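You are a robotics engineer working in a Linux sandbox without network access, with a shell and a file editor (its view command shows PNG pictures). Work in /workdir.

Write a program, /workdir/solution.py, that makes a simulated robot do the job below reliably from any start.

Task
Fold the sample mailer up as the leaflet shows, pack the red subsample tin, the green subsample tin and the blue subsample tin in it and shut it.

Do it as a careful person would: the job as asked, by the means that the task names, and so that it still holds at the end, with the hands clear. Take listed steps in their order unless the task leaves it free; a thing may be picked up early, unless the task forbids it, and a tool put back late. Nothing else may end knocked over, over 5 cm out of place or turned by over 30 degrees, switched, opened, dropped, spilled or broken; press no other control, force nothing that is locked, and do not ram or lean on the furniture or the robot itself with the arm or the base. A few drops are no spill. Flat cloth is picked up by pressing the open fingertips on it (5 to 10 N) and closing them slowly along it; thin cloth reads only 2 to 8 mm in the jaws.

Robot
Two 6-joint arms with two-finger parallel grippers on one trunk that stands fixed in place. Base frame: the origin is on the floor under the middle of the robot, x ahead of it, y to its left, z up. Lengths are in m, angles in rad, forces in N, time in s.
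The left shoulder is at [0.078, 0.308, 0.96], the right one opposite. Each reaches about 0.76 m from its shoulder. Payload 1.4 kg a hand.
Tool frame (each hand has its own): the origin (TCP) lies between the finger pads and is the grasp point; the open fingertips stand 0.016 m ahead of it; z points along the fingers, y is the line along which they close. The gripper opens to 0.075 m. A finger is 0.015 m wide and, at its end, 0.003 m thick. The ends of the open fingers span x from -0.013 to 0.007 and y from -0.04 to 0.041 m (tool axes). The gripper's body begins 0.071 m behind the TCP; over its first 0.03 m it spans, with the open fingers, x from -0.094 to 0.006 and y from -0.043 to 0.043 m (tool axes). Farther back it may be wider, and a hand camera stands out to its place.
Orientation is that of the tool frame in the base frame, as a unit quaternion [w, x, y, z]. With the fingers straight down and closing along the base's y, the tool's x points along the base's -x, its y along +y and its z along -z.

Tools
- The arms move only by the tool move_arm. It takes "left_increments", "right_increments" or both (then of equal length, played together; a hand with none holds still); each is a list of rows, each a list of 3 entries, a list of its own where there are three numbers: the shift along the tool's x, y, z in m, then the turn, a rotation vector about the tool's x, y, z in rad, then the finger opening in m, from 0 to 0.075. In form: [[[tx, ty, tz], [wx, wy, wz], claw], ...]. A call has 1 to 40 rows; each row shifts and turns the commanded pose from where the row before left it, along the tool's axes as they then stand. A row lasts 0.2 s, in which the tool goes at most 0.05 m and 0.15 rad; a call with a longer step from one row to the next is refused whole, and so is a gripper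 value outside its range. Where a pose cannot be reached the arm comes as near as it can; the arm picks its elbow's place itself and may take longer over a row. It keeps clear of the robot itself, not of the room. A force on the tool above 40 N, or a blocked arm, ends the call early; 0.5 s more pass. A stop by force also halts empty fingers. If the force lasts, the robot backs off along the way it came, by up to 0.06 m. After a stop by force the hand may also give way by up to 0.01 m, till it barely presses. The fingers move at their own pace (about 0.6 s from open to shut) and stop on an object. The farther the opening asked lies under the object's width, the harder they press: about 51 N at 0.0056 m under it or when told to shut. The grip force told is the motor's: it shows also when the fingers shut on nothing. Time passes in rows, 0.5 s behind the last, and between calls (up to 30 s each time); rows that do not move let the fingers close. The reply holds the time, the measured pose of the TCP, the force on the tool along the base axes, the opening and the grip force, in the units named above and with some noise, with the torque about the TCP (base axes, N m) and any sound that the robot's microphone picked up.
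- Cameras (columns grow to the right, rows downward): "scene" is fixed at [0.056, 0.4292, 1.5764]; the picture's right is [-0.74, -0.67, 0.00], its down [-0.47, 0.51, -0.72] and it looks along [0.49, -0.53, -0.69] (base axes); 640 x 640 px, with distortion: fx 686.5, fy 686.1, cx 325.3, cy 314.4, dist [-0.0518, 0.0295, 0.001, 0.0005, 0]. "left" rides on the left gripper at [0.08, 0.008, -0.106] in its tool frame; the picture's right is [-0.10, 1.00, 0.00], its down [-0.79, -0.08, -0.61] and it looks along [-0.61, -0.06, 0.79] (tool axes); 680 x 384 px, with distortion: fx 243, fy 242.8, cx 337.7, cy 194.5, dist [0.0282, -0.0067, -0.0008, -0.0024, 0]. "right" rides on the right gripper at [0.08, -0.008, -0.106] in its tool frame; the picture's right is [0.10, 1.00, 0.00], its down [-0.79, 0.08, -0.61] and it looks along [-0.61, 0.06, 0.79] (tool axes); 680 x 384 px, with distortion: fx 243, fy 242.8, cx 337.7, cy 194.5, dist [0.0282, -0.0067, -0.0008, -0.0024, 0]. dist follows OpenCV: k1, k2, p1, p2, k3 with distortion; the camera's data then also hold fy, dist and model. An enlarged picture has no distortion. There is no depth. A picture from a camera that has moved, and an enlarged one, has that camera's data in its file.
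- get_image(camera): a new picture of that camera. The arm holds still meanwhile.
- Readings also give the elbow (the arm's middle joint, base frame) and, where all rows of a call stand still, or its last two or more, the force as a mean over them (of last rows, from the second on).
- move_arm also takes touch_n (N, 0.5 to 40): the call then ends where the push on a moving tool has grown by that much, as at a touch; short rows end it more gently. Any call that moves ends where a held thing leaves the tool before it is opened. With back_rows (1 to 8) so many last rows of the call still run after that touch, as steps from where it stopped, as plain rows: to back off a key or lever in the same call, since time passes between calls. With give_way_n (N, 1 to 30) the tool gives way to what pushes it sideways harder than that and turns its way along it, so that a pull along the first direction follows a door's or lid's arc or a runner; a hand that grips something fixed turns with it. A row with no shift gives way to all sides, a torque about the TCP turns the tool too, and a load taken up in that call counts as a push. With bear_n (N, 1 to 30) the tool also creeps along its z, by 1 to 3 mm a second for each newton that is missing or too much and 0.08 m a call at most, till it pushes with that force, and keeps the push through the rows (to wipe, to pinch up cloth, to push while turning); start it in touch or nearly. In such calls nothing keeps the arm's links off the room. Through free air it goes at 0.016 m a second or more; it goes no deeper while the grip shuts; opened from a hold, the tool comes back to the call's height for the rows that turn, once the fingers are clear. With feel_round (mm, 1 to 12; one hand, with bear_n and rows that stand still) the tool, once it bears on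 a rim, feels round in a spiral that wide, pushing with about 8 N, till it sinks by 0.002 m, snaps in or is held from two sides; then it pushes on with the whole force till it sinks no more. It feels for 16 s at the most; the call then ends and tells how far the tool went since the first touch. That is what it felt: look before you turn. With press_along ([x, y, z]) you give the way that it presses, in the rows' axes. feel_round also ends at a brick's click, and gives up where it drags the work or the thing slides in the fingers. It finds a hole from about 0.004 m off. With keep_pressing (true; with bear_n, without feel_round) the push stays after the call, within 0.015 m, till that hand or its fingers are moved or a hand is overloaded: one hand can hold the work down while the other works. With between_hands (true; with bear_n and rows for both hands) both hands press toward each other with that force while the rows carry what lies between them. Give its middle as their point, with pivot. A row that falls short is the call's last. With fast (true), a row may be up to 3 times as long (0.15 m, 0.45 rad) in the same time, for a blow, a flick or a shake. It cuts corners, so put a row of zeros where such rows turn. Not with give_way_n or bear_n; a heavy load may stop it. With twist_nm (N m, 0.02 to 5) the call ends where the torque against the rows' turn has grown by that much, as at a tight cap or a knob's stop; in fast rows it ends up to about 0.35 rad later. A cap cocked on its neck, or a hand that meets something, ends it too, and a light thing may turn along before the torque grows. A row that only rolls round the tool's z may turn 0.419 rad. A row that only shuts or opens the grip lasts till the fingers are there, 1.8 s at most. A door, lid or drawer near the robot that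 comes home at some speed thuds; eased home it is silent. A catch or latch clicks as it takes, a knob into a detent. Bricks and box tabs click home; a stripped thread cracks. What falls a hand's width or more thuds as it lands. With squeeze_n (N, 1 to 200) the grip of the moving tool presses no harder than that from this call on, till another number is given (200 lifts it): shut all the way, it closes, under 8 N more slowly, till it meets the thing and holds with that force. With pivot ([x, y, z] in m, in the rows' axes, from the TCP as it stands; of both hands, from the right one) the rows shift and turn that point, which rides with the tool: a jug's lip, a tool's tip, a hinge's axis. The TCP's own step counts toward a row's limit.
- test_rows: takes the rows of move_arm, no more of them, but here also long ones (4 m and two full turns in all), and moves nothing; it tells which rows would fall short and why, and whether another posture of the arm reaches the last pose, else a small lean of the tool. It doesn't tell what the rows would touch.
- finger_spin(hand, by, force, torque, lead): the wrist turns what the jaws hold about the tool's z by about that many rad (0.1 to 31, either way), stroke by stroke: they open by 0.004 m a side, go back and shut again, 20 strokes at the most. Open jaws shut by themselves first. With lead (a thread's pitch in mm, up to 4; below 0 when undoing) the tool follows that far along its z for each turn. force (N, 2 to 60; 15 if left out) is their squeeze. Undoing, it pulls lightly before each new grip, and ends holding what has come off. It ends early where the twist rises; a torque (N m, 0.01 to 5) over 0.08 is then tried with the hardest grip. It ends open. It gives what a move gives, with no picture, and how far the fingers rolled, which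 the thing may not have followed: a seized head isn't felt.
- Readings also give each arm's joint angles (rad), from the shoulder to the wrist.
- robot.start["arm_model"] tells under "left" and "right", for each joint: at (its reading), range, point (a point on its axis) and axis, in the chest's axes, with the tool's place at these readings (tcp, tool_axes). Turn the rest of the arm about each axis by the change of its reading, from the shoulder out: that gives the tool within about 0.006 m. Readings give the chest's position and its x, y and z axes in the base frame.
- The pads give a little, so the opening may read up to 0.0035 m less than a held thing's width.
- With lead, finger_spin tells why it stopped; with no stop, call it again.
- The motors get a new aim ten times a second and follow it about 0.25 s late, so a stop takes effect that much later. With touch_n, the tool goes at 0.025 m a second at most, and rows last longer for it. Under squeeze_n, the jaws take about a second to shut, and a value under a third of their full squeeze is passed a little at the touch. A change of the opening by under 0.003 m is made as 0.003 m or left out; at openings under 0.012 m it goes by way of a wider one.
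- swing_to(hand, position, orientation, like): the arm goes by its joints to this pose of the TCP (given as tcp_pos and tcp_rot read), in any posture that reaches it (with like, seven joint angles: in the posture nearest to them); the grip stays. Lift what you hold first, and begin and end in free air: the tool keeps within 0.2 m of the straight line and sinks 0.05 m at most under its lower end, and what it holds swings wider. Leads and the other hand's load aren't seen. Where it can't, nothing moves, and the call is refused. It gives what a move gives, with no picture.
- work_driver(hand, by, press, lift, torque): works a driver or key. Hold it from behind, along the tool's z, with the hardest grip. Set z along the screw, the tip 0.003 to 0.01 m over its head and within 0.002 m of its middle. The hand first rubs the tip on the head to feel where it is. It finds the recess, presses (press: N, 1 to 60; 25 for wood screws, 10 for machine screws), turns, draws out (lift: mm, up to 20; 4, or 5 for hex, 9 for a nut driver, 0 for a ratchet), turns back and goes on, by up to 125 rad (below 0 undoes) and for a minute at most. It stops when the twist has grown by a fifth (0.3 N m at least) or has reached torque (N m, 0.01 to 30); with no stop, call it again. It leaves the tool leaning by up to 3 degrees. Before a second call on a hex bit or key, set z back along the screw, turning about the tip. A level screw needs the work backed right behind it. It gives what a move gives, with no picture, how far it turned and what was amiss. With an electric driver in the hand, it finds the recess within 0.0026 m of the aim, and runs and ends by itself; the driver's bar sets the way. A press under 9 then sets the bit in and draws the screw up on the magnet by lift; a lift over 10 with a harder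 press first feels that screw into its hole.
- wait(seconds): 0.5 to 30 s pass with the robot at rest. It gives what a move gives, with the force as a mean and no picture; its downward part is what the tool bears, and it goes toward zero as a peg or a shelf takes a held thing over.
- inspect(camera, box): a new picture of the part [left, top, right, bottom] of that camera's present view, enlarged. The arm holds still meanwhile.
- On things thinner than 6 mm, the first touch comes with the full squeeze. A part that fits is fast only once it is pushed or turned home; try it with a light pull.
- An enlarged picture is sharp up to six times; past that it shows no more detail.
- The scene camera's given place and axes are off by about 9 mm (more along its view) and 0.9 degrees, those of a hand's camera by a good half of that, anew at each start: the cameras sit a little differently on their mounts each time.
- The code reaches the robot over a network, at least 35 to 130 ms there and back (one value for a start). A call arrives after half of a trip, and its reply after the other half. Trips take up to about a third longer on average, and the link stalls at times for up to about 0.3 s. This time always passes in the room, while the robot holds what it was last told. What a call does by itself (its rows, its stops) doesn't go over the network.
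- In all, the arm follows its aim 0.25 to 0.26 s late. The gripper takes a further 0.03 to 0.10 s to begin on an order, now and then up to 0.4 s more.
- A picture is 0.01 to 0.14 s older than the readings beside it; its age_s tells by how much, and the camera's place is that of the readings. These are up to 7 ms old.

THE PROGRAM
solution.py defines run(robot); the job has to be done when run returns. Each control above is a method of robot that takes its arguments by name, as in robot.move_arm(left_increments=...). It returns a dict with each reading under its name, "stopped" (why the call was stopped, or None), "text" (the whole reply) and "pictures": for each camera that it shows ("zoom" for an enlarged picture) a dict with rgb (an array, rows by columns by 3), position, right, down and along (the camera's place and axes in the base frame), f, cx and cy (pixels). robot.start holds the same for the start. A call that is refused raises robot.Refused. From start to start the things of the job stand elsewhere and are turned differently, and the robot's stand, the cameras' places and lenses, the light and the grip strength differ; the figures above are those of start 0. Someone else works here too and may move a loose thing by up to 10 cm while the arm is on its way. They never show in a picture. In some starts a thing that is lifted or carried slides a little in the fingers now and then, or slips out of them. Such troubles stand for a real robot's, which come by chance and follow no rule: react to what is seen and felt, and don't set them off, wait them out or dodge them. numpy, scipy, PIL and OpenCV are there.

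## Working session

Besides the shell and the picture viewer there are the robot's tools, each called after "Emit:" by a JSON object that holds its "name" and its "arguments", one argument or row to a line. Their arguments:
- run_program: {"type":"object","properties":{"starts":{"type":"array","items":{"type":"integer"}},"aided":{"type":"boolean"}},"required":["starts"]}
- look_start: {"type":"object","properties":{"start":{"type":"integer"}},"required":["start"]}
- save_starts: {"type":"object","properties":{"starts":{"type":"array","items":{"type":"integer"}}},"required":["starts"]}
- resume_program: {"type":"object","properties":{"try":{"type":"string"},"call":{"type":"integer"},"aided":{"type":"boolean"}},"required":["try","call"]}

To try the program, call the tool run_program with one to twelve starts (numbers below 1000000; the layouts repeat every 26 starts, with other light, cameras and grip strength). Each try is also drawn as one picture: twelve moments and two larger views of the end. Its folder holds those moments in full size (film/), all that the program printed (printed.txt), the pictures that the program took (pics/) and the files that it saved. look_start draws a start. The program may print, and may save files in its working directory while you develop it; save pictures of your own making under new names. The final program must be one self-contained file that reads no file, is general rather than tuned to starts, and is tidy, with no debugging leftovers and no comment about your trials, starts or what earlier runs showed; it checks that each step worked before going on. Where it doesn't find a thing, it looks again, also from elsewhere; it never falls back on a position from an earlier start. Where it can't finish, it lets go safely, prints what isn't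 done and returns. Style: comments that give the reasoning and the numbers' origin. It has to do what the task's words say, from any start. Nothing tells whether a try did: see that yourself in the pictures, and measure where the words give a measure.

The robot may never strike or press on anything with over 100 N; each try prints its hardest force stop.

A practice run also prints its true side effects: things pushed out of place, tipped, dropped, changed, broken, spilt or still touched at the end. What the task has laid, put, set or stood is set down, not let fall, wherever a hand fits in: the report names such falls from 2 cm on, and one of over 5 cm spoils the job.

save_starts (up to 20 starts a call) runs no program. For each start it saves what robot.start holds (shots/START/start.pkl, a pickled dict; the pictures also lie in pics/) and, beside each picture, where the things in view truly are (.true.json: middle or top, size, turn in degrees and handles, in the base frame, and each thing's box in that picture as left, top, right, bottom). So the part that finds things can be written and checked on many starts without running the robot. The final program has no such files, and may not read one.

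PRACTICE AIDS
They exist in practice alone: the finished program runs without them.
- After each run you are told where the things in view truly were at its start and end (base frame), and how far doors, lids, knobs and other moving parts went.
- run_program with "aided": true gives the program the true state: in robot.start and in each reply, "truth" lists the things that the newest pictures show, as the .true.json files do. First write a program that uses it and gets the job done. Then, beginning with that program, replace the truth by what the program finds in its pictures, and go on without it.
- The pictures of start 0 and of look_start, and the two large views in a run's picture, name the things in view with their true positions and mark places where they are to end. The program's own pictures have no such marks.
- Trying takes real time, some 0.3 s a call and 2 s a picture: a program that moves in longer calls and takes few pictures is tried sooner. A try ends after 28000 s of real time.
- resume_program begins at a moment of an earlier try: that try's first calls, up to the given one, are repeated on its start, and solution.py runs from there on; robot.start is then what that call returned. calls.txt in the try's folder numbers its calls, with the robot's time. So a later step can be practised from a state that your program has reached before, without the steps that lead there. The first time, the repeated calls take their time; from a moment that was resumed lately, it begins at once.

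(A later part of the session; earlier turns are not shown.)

```bash
cd /workdir; cat src/dev.py; cat src/c_mailer.py
```

```text
import pickle, json, os, glob, time, traceback, sys
MOCK=os.getcwd().startswith('/tmp/mock')
def log(*a):
    with open('log.txt','a') as f: print(*a,file=f)
def things(rep):
    t=rep.get('truth') or []
    return t if isinstance(t, list) else t['things']
SHORT={'fw':'front','bw':'back','l':'lid','tf':'tuck'}
for _h in HANDS: SHORT.update({_h[0]+k:_h+' '+v for k,v in dict(fe='front ear',be='back ear',ow='outer',wt='top',iw='inner',lw='wing').items()})
LONG={v:k for k,v in SHORT.items()}
def truth_mailer(ts):
    T={t['name']:t for t in ts}
    if 'sample mailer' not in T: return None
    t=T['sample mailer']; c=np.array(t['centre']); yaw=t['yaw']; ys=[]
    for n,x in T.items():
        if n.endswith(('outer wall','front wall','back wall')):
            a=x['axis']; ys.append(math.degrees(math.atan2(a[1],a[0])))
    if ys: yaw=yaw+np.clip(np.mean([(y-yaw+45)%90-45 for y in ys]),-.5,.5)
    c[2]=TABLE
    return c,yaw,t.get('tilt') or 0
def truth_angles(ts): return {SHORT[''.join(w[0] for w in t['name'].split()[2:])]:t['now'] for t in ts if 'now' in t and t['name'].startswith('sample mailer')}
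class Tap:
    LIM=32
    def __init__(s,robot,n=0): s._r=robot; s.n=n; s.start=robot.start; s.Refused=robot.Refused; s.shots=[]; s.pics=0; s.last=robot.start; s.clock=0
    def __getattr__(s,name):
        f=getattr(s._r,name)
        def call(**kw):
            s.n+=1
            try: r=s.last=f(**kw)
            except s.Refused as e: log('  REFUSED',s.n,name,str(e)[:120]); raise
            if name=='swing_to': log('   swing',s.n,kw['hand'][0],np.round((np.array(r[kw['hand']+'_tcp_pos'])-kw['position'])*1000).astype(int),round(r['time']-s.clock,1))
            s.n+=0; s.clock=r.get('time',s.clock)
            if name=='wait' and 'steady_sight' in [f.name for f in traceback.extract_stack()]: log('   sway')
            if name in('inspect','get_image'): s.shots=s.shots[-1:]+[r]; s.pics+=1
            if r.get('heard'): log('  SOUND',s.n,str(r['heard'])[:60])
            if r.get('stopped'): log('  STOP',s.n,r['stopped'].replace('stopped in ','').replace('the force on the tool passed its limit','force')[:45])
            for h in HANDS:
                F=np.array(r.get(h+'_ft_force',[0]))
                if name=='move_arm' and np.linalg.norm(F)>Tap.LIM: log('   F',s.n,h[0],np.round(F).astype(int))
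            for key in r:
                if "out of reach" in key: log("  FAR",s.n,key[:200],str(r[key])[:200])
                if not key.startswith(("left","right","stopped","text","time","chest","heard","truth","pictures","arm_model","taken","stops so far")) and "times;" not in key: log("  KEY",s.n,key[:60],str(r[key])[:100])
            return r
        return call
class Halt(Exception): pass
EDGES=[.385,.34,.29,.29,.24,.29,.335,.29,.29,.34,.29,.29,.24,.24,.34,.29,.29,.39,.29,.29,.245,.295,.24,.24,.34,.34]
MOVES=[]
_send=Rig.send; _move=Rig.move
def _logged(self,paths,**kw):
    q0={h:self.arms[h].q.copy() for h in paths}; r=_move(self,paths,**kw)
    if not MOCK:
        st=[f.name for f in traceback.extract_stack()][-3:-1]
        for h in paths:
            A=self.arms[h]; MOVES.append(dict(h=h,call=self.robot.n,by=st,kw=kw,q0=q0[h],q=A.q,err=A.q_read-A.q,lead=A.lead,play=A.play,tip=A.tip-A.aim.tip,push=A.aim.push,extra=A.extra,stop=r,at=A.aim.tip,F=A.force))
    return r
Rig.move=_logged
_settle=Rig.settle
def _settled(self,*hands):
    e0={h:self.arms[h].tip-self.arms[h].aim.tip for h in hands}; _settle(self,*hands)
    for h in hands*(not MOCK):
        A=self.arms[h]; MOVES.append(dict(h=h,call=self.robot.n,by=[traceback.extract_stack()[-2].name,'settle'],kw={},before=e0[h],tip=A.tip-A.aim.tip,at=A.aim.tip,F=A.force,stop=None))
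Rig.settle=_settled
class Dev(Job):
    STRICT=False; VISION=False
    def setup(s):
        s.data=[]; s.shift=(np.zeros(3),np.zeros(3),0.0); s.stage=0; s.what=''; s.said={}; s.saves=0
        ts=things(s.robot.start); s.n=s.layout=None; s.aided=bool(ts)
        if ts:
            c=truth_mailer(ts)[0]
            s.layout=min(range(26),key=lambda n:np.linalg.norm(np.array(json.load(open(f'/workdir/shots/{n}/pics/000_scene.true.json'))['things'][0]['centre'])-c))
            tins=[np.array(t['centre']) for t in ts if 'tin' in t['name']]; s.true_tins={c:np.r_[p[:2],TABLE] for c,p in zip(COLOURS,tins)}
    def mine(s,p): a,b,d=s.shift; return rot('z',d)@(np.array(p)-a)+b
    def true_now(s,views,guess):
        ts=[t for v in views for t in v.truth]; tm=truth_mailer(ts); ang=truth_angles(ts)
        m=Mailer(s.mine(tm[0]),tm[1]+s.shift[2],{**guess.angles,**ang}) if tm else guess.folded(ang)
        if 'back' not in ang and 'lid' in ang:
            t=next(t for t in ts if t['name']=='sample mailer lid'); p=m.flat('base',s.mine(t['pivot']))
            ang['back']=math.degrees(math.atan2(p[2],p[1]-51.5)); m=m.folded(ang)
        return m,ang,tm
    def record(s,kind,views,**kw):
        if MOCK: return
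        s.data.append(dict(kind=kind,what=s.what,call=s.robot.n,views=[(v.index,v.place,v.axes) for v in views],hands={h:(A.tip,A.axes,A.width) for h,A in s.arms.items()},holder=s.holder,latched=set(s.latched),**kw)); pickle.dump(s.data,open('data.pkl','wb'))
    def see(s,hand,points=None):
        x=super().see(hand,points); x.view.index=s.robot.pics-1; x.view.truth=things(s.robot.last); return x
    def measure(s,guess,expected):
        if MOCK:
            s.robot.pics+=2
            guess=s.robot._r.noisy(s,guess,expected)
            class F: x=0; mailer=lambda x:guess
            return F
        t=time.time(); n=s.robot.n; fit=super().measure(guess,expected); m=fit.mailer(fit.x); views=[x.view for x in fit.evidence]; pack=lambda m:(m.centre,m.yaw,m.angles); ag=fit.agreement(); bad=''
        if s.aided:
            T,ang,tm=s.true_now(views,m); s.record('look',views,guess=pack(guess),expected=expected,truth=pack(T),seen=list(ang),posed=tm is not None,tilt=tm and tm[2])
            p=T.flat('base',m.centre); bad=' '.join(f'{LONG[k]}!{v:.0f}' for k,v in ang.items() if abs(v-m.angles[k])>7 and k in fit.names)+(f' !{p[0]:.0f},{p[1]:.0f}' if np.abs(p[:2]).max()>4.5 else '')+(f" t{tm[2]}" if tm and tm[2] and tm[2]>2 else '')
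        else: s.record('look',views,guess=pack(guess),expected=expected,truth=pack(m),seen=[],posed=False,tilt=0)
        h=s.flat_home if s.stage<4 and s.flat_home else s.home; d=h.flat('base',m.centre); ch={k:v for k,v in m.angles.items() if abs(v-s.said.get(k,0))>4.5 or k in expected}; s.said.update(ch)
        log(f"   {s.robot.n} M{d[0]:.0f},{d[1]:.0f},{wrap(m.yaw-h.yaw):.0f}",' '.join(f'{LONG[k]}={v:.0f}' for k,v in ch.items()),bad,f'ag{ag:.2f}'*int(ag<.8),'WIDE'*(s.robot.n>n+2))
        return fit
    def survey(s):
        if not MOCK:
            super().survey(); log(f'   edge {s.edge:.3f} near {1000*(s.home.centre-s.flat_home.centre)[0]:.0f} blank',np.round(s.mailer.centre[:2],2),round(s.mailer.yaw)); return
        T=Mailer(*truth_mailer(things(s.robot.start))[:2]); G=globals(); G['find_flat']=lambda *a:T; G['front_edge']=lambda e:EDGES[s.layout]; G['TableMap']=lambda *a:s; super().survey()
    def calibrate(s,count):
        if MOCK:
            for hand,arm in s.arms.items():
                s.rig.travel({OTHER[hand]: Aim([0.32, 0.36 * arm.side, 0.92], DOWN, 0.0)})
                aims=calibration_aims(arm,s.mailer.at(*MIDDLE),count,[],s.random) if s.robot._r.full else []
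                if s.robot._r.full and len(aims)<count: print('few aims',hand,len(aims))
                for aim in aims: s.rig.travel({hand:aim})
            s.batches.append(dict(sights=[])); s.stand_back(*HANDS); return
        super().calibrate(count); b=s.batches[-1]; txt=''
        if s.aided:
            tm=truth_mailer([t for x in b['sights'] for t in x.view.truth]); s.shift=(tm[0],b['centre'],wrap(b['yaw']-tm[1])); txt=f"{np.round((b['centre']-tm[0])[:2]*1000)} {s.shift[2]:.1f}"
        log('   cal',txt,len(b['sights']),'/',2*count+4,'miss',f"{max(x.miss for x in b['sights']):.1f}")
        s.record('cal',[x.view for x in b['sights']],truth=(b['centre'],b['yaw']))
    def bare(s,spot,radius):
        return spot[0]+radius<{13:.645,20:.665,4:.685,12:.68,22:.67,23:.68}.get(s.layout,1) 
    def find_tins(s,colours=COLOURS):
        if MOCK: list(s.viewpoints()) if s.stage in(0,9) else 0; s.stand_back(*HANDS); s.tins={**s.true_tins,**s.tins}; return
        n=s.robot.n; old=dict(s.tins); super().find_tins(colours)
        log(f'   tins({s.robot.n-n})',*[c[0]+(str(np.round((s.tins[c]-old[c])[:2]*1000).astype(int)) if c in old else str(np.round(s.tins[c][:2],2))) for c in colours],*([f'@{np.round(s.mailer.flat("base",s.tins[c])[:2]).astype(int)}' for c in colours if s.in_box(s.tins[c])]))
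    def draw_in(s,colour,hand):
        log('   draw',colour); super().draw_in(colour,hand)
    def tin_at(s,colour,hand,guess):
        if MOCK: return 1,guess
        p=super().tin_at(colour,hand,guess)
        if guess[2]>TABLE+.01: log('   held',f'{p[0]:.2f}',np.round(s.mailer.axes.T@(p[1]-guess)*1000).astype(int)[:2])
        elif p[0]<.8: log('   no',colour,s.robot.n,f'{p[0]:.2f}')
        return p
    def pick_tin(s,colour,*a):
        hand,grip,lean=r=super().pick_tin(colour,*a); A=s.arms[hand]
        if not MOCK:
            ax=unit(A.axes[:,0]*[1,1,0]); log(f'   grip L{lean} tip{(A.tip-grip.tip)@ax*1000:.0f},{(A.tip-grip.tip)[2]*1000:.0f} w{A.width*1000:.1f}')
        return r
    def shot(s,camera):
        v=View(s.robot.get_image(camera=camera)['pictures'][camera]); v.truth=things(s.robot.last); return v
    def peek(s,camera='scene'):
        s.mailer=s.true_now([s.shot(camera)],s.mailer)[0]; return s.mailer
    def trace(s,first=0,last=9999,cams=('scene','left','right')):
        move=s.rig.move; s.count=0; s.tm=s.mailer
        def traced(paths,**kw):
            r=move(paths,**kw); s.count+=1
            if first<=s.count<=last:
                m,ang,tm=s.true_now([s.shot(c) for c in cams],s.tm); d=s.mailer.flat('base',m.centre); ch={k:v for k,v in ang.items() if abs(v-s.tm.angles[k])>1.5}; s.tm=m
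                log(f"#{s.count} L{traceback.extract_stack()[-2].name[:5]}",*[h[0]+str(np.round(s.mailer.axes.T@(s.arms[h].tip-s.arms[h].aim.tip)*1000).astype(int)).replace('  ',' ') for h in paths],f"M{d[0]:.0f},{d[1]:.0f},{wrap(m.yaw-s.mailer.yaw):.0f}"+(f" t{tm[2]}" if tm and tm[2] else ''),' '.join(f'{LONG[k]}={v:.0f}' for k,v in ch.items()))
            return r
        s.rig.move=traced; return s
    def save(s):
        if MOCK: return ''
        s.saves+=1; d={k:v for k,v in vars(s).items() if k not in('robot','rig','arms','data','batches','tm','table') and not callable(v)}
        for k in('home','flat_home','mailer'): d[k]=d[k] and (d[k].centre,d[k].yaw,d[k].angles)
        if s.table and not os.path.exists('table.pkl'): pickle.dump(vars(s.table),open('table.pkl','wb'))
        d['batches']=[dict(b,sights=[{**{k:v for k,v in vars(x).items() if k not in('arm','view','free')},'hand':x.arm.hand} for x in b['sights']]) for b in s.batches]
        pickle.dump(dict(job=d,calls=s.robot.n,clicks=s.rig.clicks,start={k:v for k,v in s.robot.start.items()},arms={h:{**vars(A),'aim':vars(A.aim)} for h,A in s.arms.items()}) if s.saves==1 or 1 else 0,open(f'state_{s.robot.n}.pkl','wb'))
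    def attempt(s,what,move):
        s.save(); s.what=what; log(f"{s.robot.n} {what}")
        if MOCK: print(what) if s.robot._r.verbose else None
        try: move()
        except (Trouble,s.robot.Refused) as e:
            where=[f.name for f in traceback.extract_tb(e.__traceback__)][2:]
            log('  TROUBLE',s.robot.n,str(e)[:45],*[A.width for A in s.arms.values() if 'tin' in str(e)],'/'.join(where))
            if MOCK: raise
            if s.STRICT:
                s.edge and s.look(stay=HANDS); raise Halt
            def again(): raise Trouble('')
            Job.attempt(s,what,again)
    def go(s,last=99):
        t=time.time()
        try:
            for s.stage,steps in list(enumerate(s.stages()))[s.stage:last+1]: s.work_through(steps)
            s.save(); log('DONE')
        except Halt: pass
        except Trouble as e:
            log('GIVEN UP',e)
            if MOCK: raise
        except Exception:
            log('CRASH',repr(sys.exc_info()[1])[:200],[(f.name,f.lineno) for f in traceback.extract_tb(sys.exc_info()[2])[-3:]])
            if MOCK: raise
        pickle.dump(MOVES,open('moves.pkl','wb'))
        import resource; log('MB',resource.getrusage(0).ru_maxrss//1000,'calls',s.robot.n,'pics',s.robot.pics,'time',round(s.robot.clock),'real',round(time.time()-t))
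def begin(robot):
    Tap.now=Tap(robot); job=Dev(Tap.now); job.setup(); return job
def resume(robot,run,call=None):
    fs=glob.glob(f'/workdir/runs/{run}*/state_{call or "*"}.pkl')
    ds=(pickle.load(open(f,'rb')) for f in fs); here=np.r_[robot.start['left_tcp_pos'],robot.start['right_tcp_pos']]
    d=min(ds,key=lambda d:np.linalg.norm(np.r_[d['arms']['left']['read_pose'][0],d['arms']['right']['read_pose'][0]]-here))
    Tap.now=r=Tap(robot,d['calls']); r.start=d['start']; s=Dev(r); s.data=[]; vars(s).update(d['job']); s.tries=Counter(s.tries); s.rig.clicks=d['clicks']
    for k in('home','flat_home','mailer'): setattr(s,k,getattr(s,k) and Mailer(*getattr(s,k)))
    for h,v in d['arms'].items(): vars(s.arms[h]).update(v); s.arms[h].aim=Aim(**v['aim'])
    for b in s.batches:
        for i,x in enumerate(b['sights']):
            y=b['sights'][i]=Sight.__new__(Sight); vars(y).update(x); y.arm=s.arms[x['hand']]; y.view=View(d['start']['pictures']['left'])
    s.aided=bool(things(robot.start)); s.grey=d['job'].get('grey',s.grey)
    for f in glob.glob(f'/workdir/runs/{run}*/table.pkl')[:1]: s.table=TableMap.__new__(TableMap); vars(s.table).update(pickle.load(open(f,'rb')))
    return s


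# ---------------------------------------------------------------- the mailer

def mirrored(half):
    return half + [(-u, v) for u, v in reversed(half)]


EAR = [(90, 54.5), (132.5, 54.5), (136.7, 58.5), (136.7, 91.5), (112.5, 105.7), (90, 107.3)]

# The blank as measured flat (mm): u runs along the front wall, v toward the lid.
# Each panel: its parent, the way it extends from its crease, the crease's place that way, its outline.
PANELS = {
    "base": (None, (0, 0), 0, mirrored([(93.2, -51.5), (93.2, 51.5)])),
    "front": ("base", (0, -1), 51.5, mirrored([(90, -109.3), (90, -51.5)])),
    "back": ("base", (0, 1), 51.5, mirrored([(90, 51.5), (90, 109.4)])),
    "lid": ("back", (0, 1), 109.4, mirrored([(81.7, 109.4), (81.7, 209.2)])),
    "tuck": ("lid", (0, 1), 209.2, mirrored([(76.7, 209.2), (76.7, 238), (73.8, 249), (65.7, 257), (55, 260)])),
}
for _hand, _side in (("right", 1), ("left", -1)):
    for _name, _parent, _crease, _outline in (
            ("front ear", "front", 90, [(u, -v) for u, v in reversed(EAR)]),
            ("back ear", "back", 90, EAR),
            ("outer", "base", 93.2, [(93.2, -51.5), (101, -52.7), (151.3, -52.7), (151.3, 52.7), (101, 52.7), (93.2, 51.5)]),
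            ("top", f"{_hand} outer", 151.3, [(151.3, -48.5), (158, -48.3), (158, 48.3), (151.3, 48.5)]),
            ("inner", f"{_hand} top", 158, [(158, -48.3), (213.7, -46), (213.7, 46), (158, 48.3)]),
            ("wing", "lid", 81.7, [(81.7, 111.5), (92, 114), (106.4, 123.6), (115.4, 132.1), (130.2, 154.2),
                                   (130.2, 185.7), (81.7, 202)])):
        PANELS[f"{_hand} {_name}"] = (_parent, (_side, 0), _crease, [(_side * u, v) for u, v in _outline[::_side]])


MIDDLE = np.array([0, 48, 0])       # the flat blank turns in the least room about this point (mm)


def within(outline, points, margin=0.0):
    """Which points (mm) lie in a convex, anticlockwise outline, at least margin from its edge."""
    corners = np.array(outline, float)
    along = unit(np.roll(corners, -1, 0) - corners)
    offset = points[..., None, :2] - corners
    return (along[:, 0] * offset[..., 1] - along[:, 1] * offset[..., 0]).min(-1) > margin


class Mailer:
    """The mailer's pose on the table and the angle of each crease (degrees, 0 is flat)."""

    def __init__(self, centre, yaw, angles=()):
        self.centre, self.yaw = np.array(centre, float), yaw
        self.angles = {**dict.fromkeys(PANELS, 0.0), **dict(angles)}
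        self.axes = rot("z", yaw)
        self.frames = {}

    def folded(self, angles):
        return Mailer(self.centre, self.yaw, {**self.angles, **angles})

    def placed(self, other):
        """The same folds where the other one stands."""
        return Mailer(other.centre, other.yaw, self.angles)

    def toward(self, other, share):
        """Part of the way to another pose, turning about the flat blank's middle."""
        yaw = self.yaw + share * wrap(other.yaw - self.yaw)
        middle = self.at(*MIDDLE) + share * (other.at(*MIDDLE) - self.at(*MIDDLE))
        return Mailer(middle - rot("z", yaw) @ MIDDLE / 1000, yaw, self.angles)

    def corners(self):
        return np.array([self.on(name, *corner) for name in PANELS for corner in PANELS[name][3]])

    def rolled(self, hand):
        """The angle through which a side's inner wall has gone in all."""
        return sum(self.angles[f"{hand} {part}"] for part in ("outer", "top", "inner"))

    def at(self, u, v, z):
        """A point given in mm from the middle of the base, z from the table."""
        return self.centre + self.axes @ [u, v, z] / 1000

    def frame(self, name):
        """Axes and origin that take a panel's flat coordinates to where it now is."""
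        if name not in self.frames:
            parent, way, crease, _ = PANELS[name]
            if parent is None:
                self.frames[name] = self.axes, self.centre + UP * CARD / 2
            else:
                axes, origin = self.frame(parent)
                way = np.array([*way, 0.0])
                fold = rot(np.cross(way, UP), self.angles[name])
                self.frames[name] = axes @ fold, origin + axes @ (way - fold @ way) * crease / 1000
        return self.frames[name]

    def on(self, name, u, v, z=0.0):
        """A point of a panel; z (mm) counts from the card's middle toward the box's inside."""
        axes, origin = self.frame(name)
        return origin + axes @ [u, v, z] / 1000

    def flat(self, name, points):
        """Points in a panel's flat coordinates (mm)."""
        axes, origin = self.frame(name)
        return (points - origin) @ axes * 1000

    def normal(self, name):
        """The way in which a panel folds further."""
        return self.frame(name)[0][:, 2]

    def hand(self, spin=0, lean_u=0, lean_v=0):
        """Tool axes. Unspun, the camera is toward the front wall and the jaws close along u;
        spun by 90 it is toward +u. The hand's body then leans toward +u and toward +v."""
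        return self.axes @ rot("x", -lean_v) @ rot("y", lean_u) @ rot("z", spin + 90) @ DOWN


def finger_edges(opening=0.0, length=50):
    """Points on the outer edges of both fingers, from the point between the tips, in tool axes (m)."""
    back = np.arange(0, length + 1, 1.0)
    thick = np.interp(back, (0, 20, 40, 55), (2.5, 7, 12.5, 22)) + opening * 500
    wide = np.interp(back, (0, 40, 60), (-6, -40, -94))
    return np.concatenate([np.c_[x + 0 * back, side * thick, -back] for x in (6, wide) for side in (1, -1)]) / 1000


def touching(mailer, name, u, v, axes, force=0.0, drag=(0, 0), also=()):
    """The aim at which shut fingers, their tip behind (u, v), just bear on a panel's outer face."""
    frame = mailer.frame(name)[0]
    tip = mailer.on(name, u, v)
    points = mailer.flat(name, tip + finger_edges() @ axes.T)
    over = np.any([within(PANELS[panel][3], points) for panel in (name, *also)], 0)
    return Aim(tip - frame[:, 2] * (points[over, 2].max() / 1000 + CARD / 2), axes, 0.0, frame @ [*drag, force])
```

```bash
cd /workdir; cat src/b_cal.py; head -c 1500 runs/141_start113/log.txt; ls runs/141_start113/pics | head -60 | tr '\n' ' '
```

```text
# ---------------------------------------------------------------- pictures

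class View:
    """A picture with its camera's place and axes (columns: right, down, along)."""

    def __init__(self, picture):
        self.picture, self.size = picture, np.array(picture["rgb"].shape[1::-1])
        self.place = np.array(picture["position"], float)
        self.axes = Rotation.from_matrix(np.array([picture[k] for k in ("right", "down", "along")]).T).as_matrix()

    def project(self, points, place=None, axes=None):
        """Pixels of points, and whether the picture shows them."""
        pic = self.picture
        local = (points - (self.place if place is None else place)) @ (self.axes if axes is None else axes)
        depth = np.maximum(local[..., 2], 0.2 * np.linalg.norm(local, axis=-1))     # what lies behind goes far aside
        x, y = local[..., 0] / depth, local[..., 1] / depth
        if "dist" in pic:
            k1, k2, p1, p2, k3 = pic["dist"]
            r2 = np.minimum(x * x + y * y, 3)       # the lens model holds to the picture's corners only
            gain = 1 + r2 * (k1 + r2 * (k2 + r2 * k3))
            x, y = x * gain + 2 * p1 * x * y + p2 * (r2 + 2 * x * x), y * gain + p1 * (r2 + 2 * y * y) + 2 * p2 * x * y
        pixels = np.stack([pic["cx"] + pic["f"] * x, pic["cy"] + pic.get("fy", pic["f"]) * y], -1)
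        return pixels, ((pixels > 3) & (pixels < self.size - 4)).all(-1)

    def rays(self, pixels):
        """The directions in which pixels look, scaled to a depth of 1."""
        pic = self.picture
        lens = np.array([[pic["f"], 0, pic["cx"]], [0, pic.get("fy", pic["f"]), pic["cy"]], [0, 0, 1]])
        flat = cv2.undistortPoints(np.r_[pixels, [[0.0, 0.0]]][:, None], lens, np.array(pic.get("dist", [0.0] * 4)))
        return np.c_[flat[:-1, 0], np.ones(len(pixels))] @ self.axes.T

    def box_round(self, points):
        """The part of the picture, of its own shape and at least a fifth as wide, that frames these points."""
        pixels = np.clip(self.project(points.reshape(-1, 3))[0], 0, self.size)
        first, last = pixels.min(0), pixels.max(0)
        half = np.clip(((last - first) / self.size).max() + 0.04, 0.2, 0.99) * self.size / 2
        middle = np.clip((first + last) / 2, half, self.size - 1 - half)
        return np.r_[middle - half, middle + half].astype(int).tolist()

    def colours(self):
        """The picture with its grain smoothed away."""
        return cv2.GaussianBlur(self.picture["rgb"].astype(np.float32), (0, 0), 0.7)

    def sample(self, pixels):
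        pixels = pixels.astype(np.float32)
        return cv2.remap(self.colours(), pixels[..., 0], pixels[..., 1], cv2.INTER_LINEAR, borderMode=cv2.BORDER_REPLICATE)


# Straight cut edges of the flat blank's right half (mm), card on their left hand.
FLAT_EDGES = [[(10.7, -109.3), (90, -109.3)],
              [(91, -107.3), (112.5, -105.7), (136.7, -91.5), (136.7, -58.5)],
              [(137, -52.7), (151.8, -52.7)], [(153, -48.5), (213.7, -46), (213.7, -10)],
              [(213.7, 10), (213.7, 46), (153, 48.5)], [(151.8, 52.7), (137, 52.7)],
              [(136.7, 58.5), (136.7, 91.5), (112.5, 105.7), (100, 106.6)],
              [(106.4, 123.6), (115.4, 132.1), (130.2, 154.2), (130.2, 185.7), (83, 201.7)],
              [(76.7, 210), (76.7, 238)], [(55, 260), (0, 260)],
              [(84, -11), (84, 11)], [(88.7, 11), (88.7, -11)]]
CARD = 0.0028       # thickness of the card (m)


def edge_points(lines, spacing=4.0):
    """Points along polylines and their mirror images, with the outward normals (mm)."""
    points, normals = [], []
    for line in lines:
        for a, b in zip(np.array(line[:-1], float), np.array(line[1:], float)):
            length, along = np.linalg.norm(b - a), unit(b - a)
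            count = max(1, int((length - 3) / spacing))
            for share in (np.arange(count) + 0.5) / count:
                points.append(a + along * (1.5 + share * (length - 3)))
                normals.append((along[1], -along[0]))
    return [np.r_[a, np.array(a) * [-1, 1]] for a in (points, normals)]


def locate_camera(view, centre, yaw, guess):
    """Correct a camera's pose until the flat blank's edges lie on those in its picture.

    Returns the shift and turn, their information matrix and the count of edge points that agree.
    """
    points, normals = edge_points(FLAT_EDGES)
    frame = rot("z", yaw)
    points = np.c_[points / 1000, np.full(len(points), CARD)] @ frame.T + centre
    normals = np.c_[normals, np.zeros(len(normals))] @ frame.T
    x = guess.copy()
    prior = np.diag(np.r_[[0.02] * 3, [0.08] * 3] ** -2.0)

    def shown(where, x):
        return view.project(where, view.place + x[:3], turn(x[3:]) @ view.axes)

    for reach in (24, 16, 10, 6, 4, 3, 3):
        # Where the cut face shows, the edge is as vague as that face is wide.
        sight = view.place + x[:3] - points
        face = np.clip((sight * normals).sum(1) / sight[:, 2], 0, 9)
        where = points - np.outer(face > 0, UP * CARD / 2)
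        pixels, good = shown(where, x)
        tangent = unit(shown(where + 1e-4 * np.cross(UP, normals), x)[0] - pixels + 1e-12)
        across = tangent[:, ::-1] * [1, -1]
        scale = ((shown(where + 1e-3 * normals, x)[0] - pixels) * across).sum(1)
        across *= np.sign(scale)[:, None]
        offsets = np.arange(-reach - 2, reach + 2.01, 0.5)
        colour = view.sample(pixels[:, None] + offsets[:, None] * across[:, None])
        bright, brown = colour.sum(2), colour[..., 0] - colour[..., 2]
        hand = (bright < 150) & (brown < 0.07 * bright + 3)
        hand = cv2.dilate(hand.astype(np.uint8), np.ones((1, 11))) > 0
        fall = (brown[:, :-4] - brown[:, 4:]) * ~hand[:, 2:-2] * (brown > 0.1 * bright)[:, :-4]
        fall = fall * np.exp(-0.5 * (offsets[2:-2] / (1.2 * reach)) ** 2)
        peak, each = fall[:, 1:-1].argmax(1) + 1, np.arange(len(fall))
        a, b, c = (fall[each, peak + i] for i in (-1, 0, 1))
        found = offsets[2:-2][peak] + 0.25 * (a - c) / np.minimum(a - 2 * b + c, -1e-6)
        good &= (b > 10) & (b >= a) & (b >= c)
        jacobian = np.stack([((shown(where, x + d)[0] - pixels) * across).sum(1) for d in np.eye(6) * 1e-5], 1) / 1e-5
        sigma = np.hypot(0.3, 0.7 * face * np.abs(scale))
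        coarse, change = reach / 4 * (reach > 3), np.zeros(6)
        for _ in range(8):
            miss = found - jacobian @ change
            weight = 0.3 * good / (sigma ** 2 + coarse ** 2 / 2) / (1 + (miss / np.hypot(2 * sigma, coarse)) ** 2) ** 2
            information = jacobian.T @ (jacobian * weight[:, None])
            change = np.linalg.solve(information + prior, jacobian.T @ (weight * found) - prior @ x)
        x += change
    return x, information + prior, int((good & (np.abs(found - jacobian @ change) < 2.5 * sigma)).sum())


class Sight:
    """A hand camera's picture with the state of its arm."""

    def __init__(self, arm, picture, read_pose, hulls=()):
        self.arm, self.q = arm, arm.q_read + arm.bend(arm.q_read) - arm.cal[:6]
        self.view, (tcp, axes) = View(picture), read_pose
        self.mount = axes.T @ (self.view.place - tcp) - [0, 0, TIP], axes.T @ self.view.axes
        self.update()
        self.free = np.ones(self.view.size[::-1], np.uint8)     # where these convex hulls hide nothing
        for hull in hulls:
            cv2.fillConvexPoly(self.free, cv2.convexHull(self.view.project(hull)[0].astype(np.int32)), 0)

    def update(self):
        """Put the view where the arm's present calibration says it was."""
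        cal = self.arm.cal
        self.tip, axes = self.arm.place(self.q + cal[:6])
        self.view.place = self.tip + axes @ (self.mount[0] + cal[6:9])
        self.view.axes = axes @ turn(cal[9:12]) @ self.mount[1]


def calibration_slopes(arm, q, mount):
    """How the camera's pose, taken about the fingertips, changes with the 18 calibration values."""
    tcp, axes, jacobian, _ = arm.chain(q)
    slopes = np.zeros((6, 18))
    slopes[:, :6] = jacobian
    slopes[:3, :6] -= skew(TIP * axes[:, 2]) @ jacobian[3:]
    slopes[:3, 6:9] = slopes[3:, 9:12] = axes
    slopes[:3, 9:12] = skew(axes @ mount) @ axes
    slopes[:3, 12:15] = slopes[3:, 15:] = np.eye(3)
    slopes[:3, 15:] = -skew(tcp + TIP * axes[:, 2] - arm.foot)
    return slopes


POSE_NOISE = np.r_[[0.0005] * 3, [0.0017] * 3]      # what the arm model leaves unexplained (m, rad)


def calibrate(arms, batches):
    """Fit both arms' calibration and the blank's poses to camera poses measured against the blank.

    Each batch is a dict of the blank's centre and yaw while it lay still, and the sights of it.
    """
    size = 36 + 3 * len(batches)
    prior = np.r_[CAL_SPREAD, CAL_SPREAD, [0.05, 0.05, 0.2] * len(batches)] ** -2.0
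    for _ in range(6):
        normal = np.diag(prior)
        right_side = -prior * np.r_[arms["left"].cal, arms["right"].cal, np.zeros(size - 36)]
        for number, batch in enumerate(batches):
            frame = rot("z", batch["yaw"])
            for sight in batch["sights"]:
                sight.update()
                arm, lever = sight.arm, sight.tip - sight.view.place
                spin = rotvec(frame @ sight.seen[1] @ sight.view.axes.T)
                miss = np.r_[frame @ sight.seen[0] + batch["centre"] - sight.view.place + np.cross(spin, lever), spin]
                slopes = np.zeros((6, size))
                first = 18 * HANDS.index(arm.hand)
                slopes[:, first:first + 18] = calibration_slopes(arm, sight.q + arm.cal[:6], sight.mount[0])
                first = 36 + 3 * number
                slopes[0, first] = slopes[1, first + 1] = slopes[5, first + 2] = -1
                slopes[:3, first + 2] = -np.cross(UP, sight.tip - batch["centre"])
                carry = np.block([[np.eye(3), -skew(lever)], [np.zeros((3, 3)), np.eye(3)]])
                weight = np.linalg.inv(carry @ sight.spread @ carry.T + np.diag(POSE_NOISE ** 2))
                sight.miss = math.sqrt(miss @ weight @ miss / 6)
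                weight /= 1 + (sight.miss / 3) ** 2
                normal += slopes.T @ weight @ slopes
                right_side += slopes.T @ weight @ miss
        change = np.linalg.solve(normal, right_side)
        arms["left"].cal += change[:18]
        arms["right"].cal += change[18:36]
        for batch, (dx, dy, spin) in zip(batches, change[36:].reshape(-1, 3)):
            batch["centre"] = batch["centre"] + [dx, dy, 0]
            batch["yaw"] += math.degrees(spin)
    for arm in arms.values():
        arm.tip, arm.axes = arm.place(arm.q_read + arm.bend(arm.q_read))
        arm.aim = Aim(*arm.place(arm.q + arm.bend(arm.q)), arm.aim.opening)


def measure_against_blank(sight, blank, rough):
    """Measure where a camera is against the flat blank, which it seems to see at the rough pose.

    Returns where the blank lies if the camera is as reckoned, or None if its outline is not found.
    """
    view, spin = sight.view, rot("z", blank.yaw - rough.yaw)
    guess = np.r_[blank.centre + spin @ (view.place - rough.centre) - view.place, rotvec(spin)]
    # What seems a shift of the blank is as likely a tilt of the camera.
    ray = rough.at(*MIDDLE) - view.place
    guesses = guess, np.r_[0, 0, 0, np.cross(unit(ray), unit(blank.at(*MIDDLE) - view.place))], np.zeros(6)
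    x, information, count = max((locate_camera(view, blank.centre, blank.yaw, guess) for guess in guesses),
                                key=lambda fit: fit[2])
    if count < 70:
        return None
    sight.seen = blank.axes.T @ (view.place + x[:3] - blank.centre), blank.axes.T @ turn(x[3:]) @ view.axes
    sight.spread = np.linalg.inv(information)
    return view.place - view.axes @ sight.seen[1].T @ sight.seen[0]


CAMERA_AT = np.array([0.08, 0, -0.122])     # the hand camera, from the fingertips, in tool axes (m)
CAMERA_LOOKS = np.array([-0.61, 0, 0.79])


def calibration_aims(arm, target, count, taken, random):
    """Poses that look at the target and between them tell most about the arm's calibration."""
    # The lens is wide enough to show a target far over on the other side without facing it.
    target = np.array([target[0], arm.side * min(arm.side * target[1], 0.16), target[2]])
    candidates = []
    for _ in range(600):
        axes = (rot("x", arm.side * random.uniform(-10, 45)) @ rot("y", random.uniform(-35, 25))
                @ rot("z", arm.side * random.uniform(-50, 120)) @ DOWN)
        looks = axes @ CAMERA_LOOKS
        if looks[2] > -0.5:
            continue
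        camera = target + np.r_[random.uniform(-0.09, 0.09, 2), 0] - looks * random.uniform(0.2, 0.36)
        aim = Aim(camera - axes @ CAMERA_AT, axes, 0.0)
        # Stay ahead of the robot's own shelf, above the tins and on this arm's side.
        if not (TABLE + 0.06 < aim.tip[2] < TABLE + 0.16 and camera[2] > TABLE + 0.1
                and camera[0] > 0.25 and aim.tip[0] > 0.25 and arm.side * aim.tip[1] < 0.08
                and max(camera[1], aim.tip[1]) < 0.34):
            continue
        try:
            q = arm.posture(aim, arm.q, 0.12, lean=0.5)
        except OutOfReach:
            continue
        candidates.append((aim, q, calibration_slopes(arm, q, CAMERA_AT) / POSE_NOISE[:, None]))
        if len(candidates) == 60:
            break
    known = np.diag(CAL_SPREAD ** -2.0)
    for q in taken:
        slopes = calibration_slopes(arm, q, CAMERA_AT) / POSE_NOISE[:, None]
        known += slopes.T @ slopes
    chosen = []
    while candidates and len(chosen) < count:
        chosen.append(candidates.pop(int(np.argmax([np.linalg.slogdet(known + s.T @ s)[1] for _, _, s in candidates]))))
        known += chosen[-1][2].T @ chosen[-1][2]
    return [aim for aim, q, _ in sorted(chosen, key=lambda candidate: arm.side * -candidate[1][5])]
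0 find the mailer and the tins
  TROUBLE 29 the blank did not lie still to be measured survey/survey/calibrate/calibrate
29 find the mailer and the tins
  TROUBLE 57 the blank did not lie still to be measured survey/survey/calibrate/calibrate
57 find the mailer and the tins
  TROUBLE 85 the blank did not lie still to be measured survey/survey/calibrate/calibrate
85 find the mailer and the tins
  TROUBLE 113 the blank did not lie still to be measured survey/survey/calibrate/calibrate
113 find the mailer and the tins
  TROUBLE 141 the blank did not lie still to be measured survey/survey/calibrate/calibrate
141 find the mailer and the tins
  TROUBLE 169 the blank did not lie still to be measured survey/survey/calibrate/calibrate
169 find the mailer and the tins
  TROUBLE 197 the blank did not lie still to be measured survey/survey/calibrate/calibrate
197 find the mailer and the tins
  TROUBLE 225 the blank did not lie still to be measured survey/survey/calibrate/calibrate
225 find the mailer and the tins
  TROUBLE 253 the blank did not lie still to be measured survey/survey/calibrate/calibrate
253 find the mailer and the tins
  TROUBLE 281 the blank did not lie still to be measured survey/survey/calibrate/calibrate
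GIVEN UP cannot find the mailer and the tins
MB 140 calls 281 pics 160 time 493 real 325
000_left.json 000_left.png 000_right.json 000_right.png 000_scene.json 000_scene.png 001_left.json 001_left.png 002_right.json 002_right.png 004_left.json 004_left.png 005_right.json 005_right.png 008_left.json 008_left.png 009_right.json 009_right.png 013_left.json 013_left.png 015_left.json 015_left.png 018_left.json 018_left.png 020_left.json 020_left.png 024_right.json 024_right.png 027_right.json 027_right.png 030_right.json 030_right.png 032_right.json 032_right.png 035_left.json 035_left.png 036_right.json 036_right.png 037_left.json 037_left.png 038_right.json 038_right.png 039_left.json 039_left.png 040_right.json 040_right.png 042_left.json 042_left.png 043_right.json 043_right.png 047_left.json 047_left.png 049_left.json 049_left.png 052_left.json 052_left.png 054_left.json 054_left.png 058_right.json 058_right.png 
```

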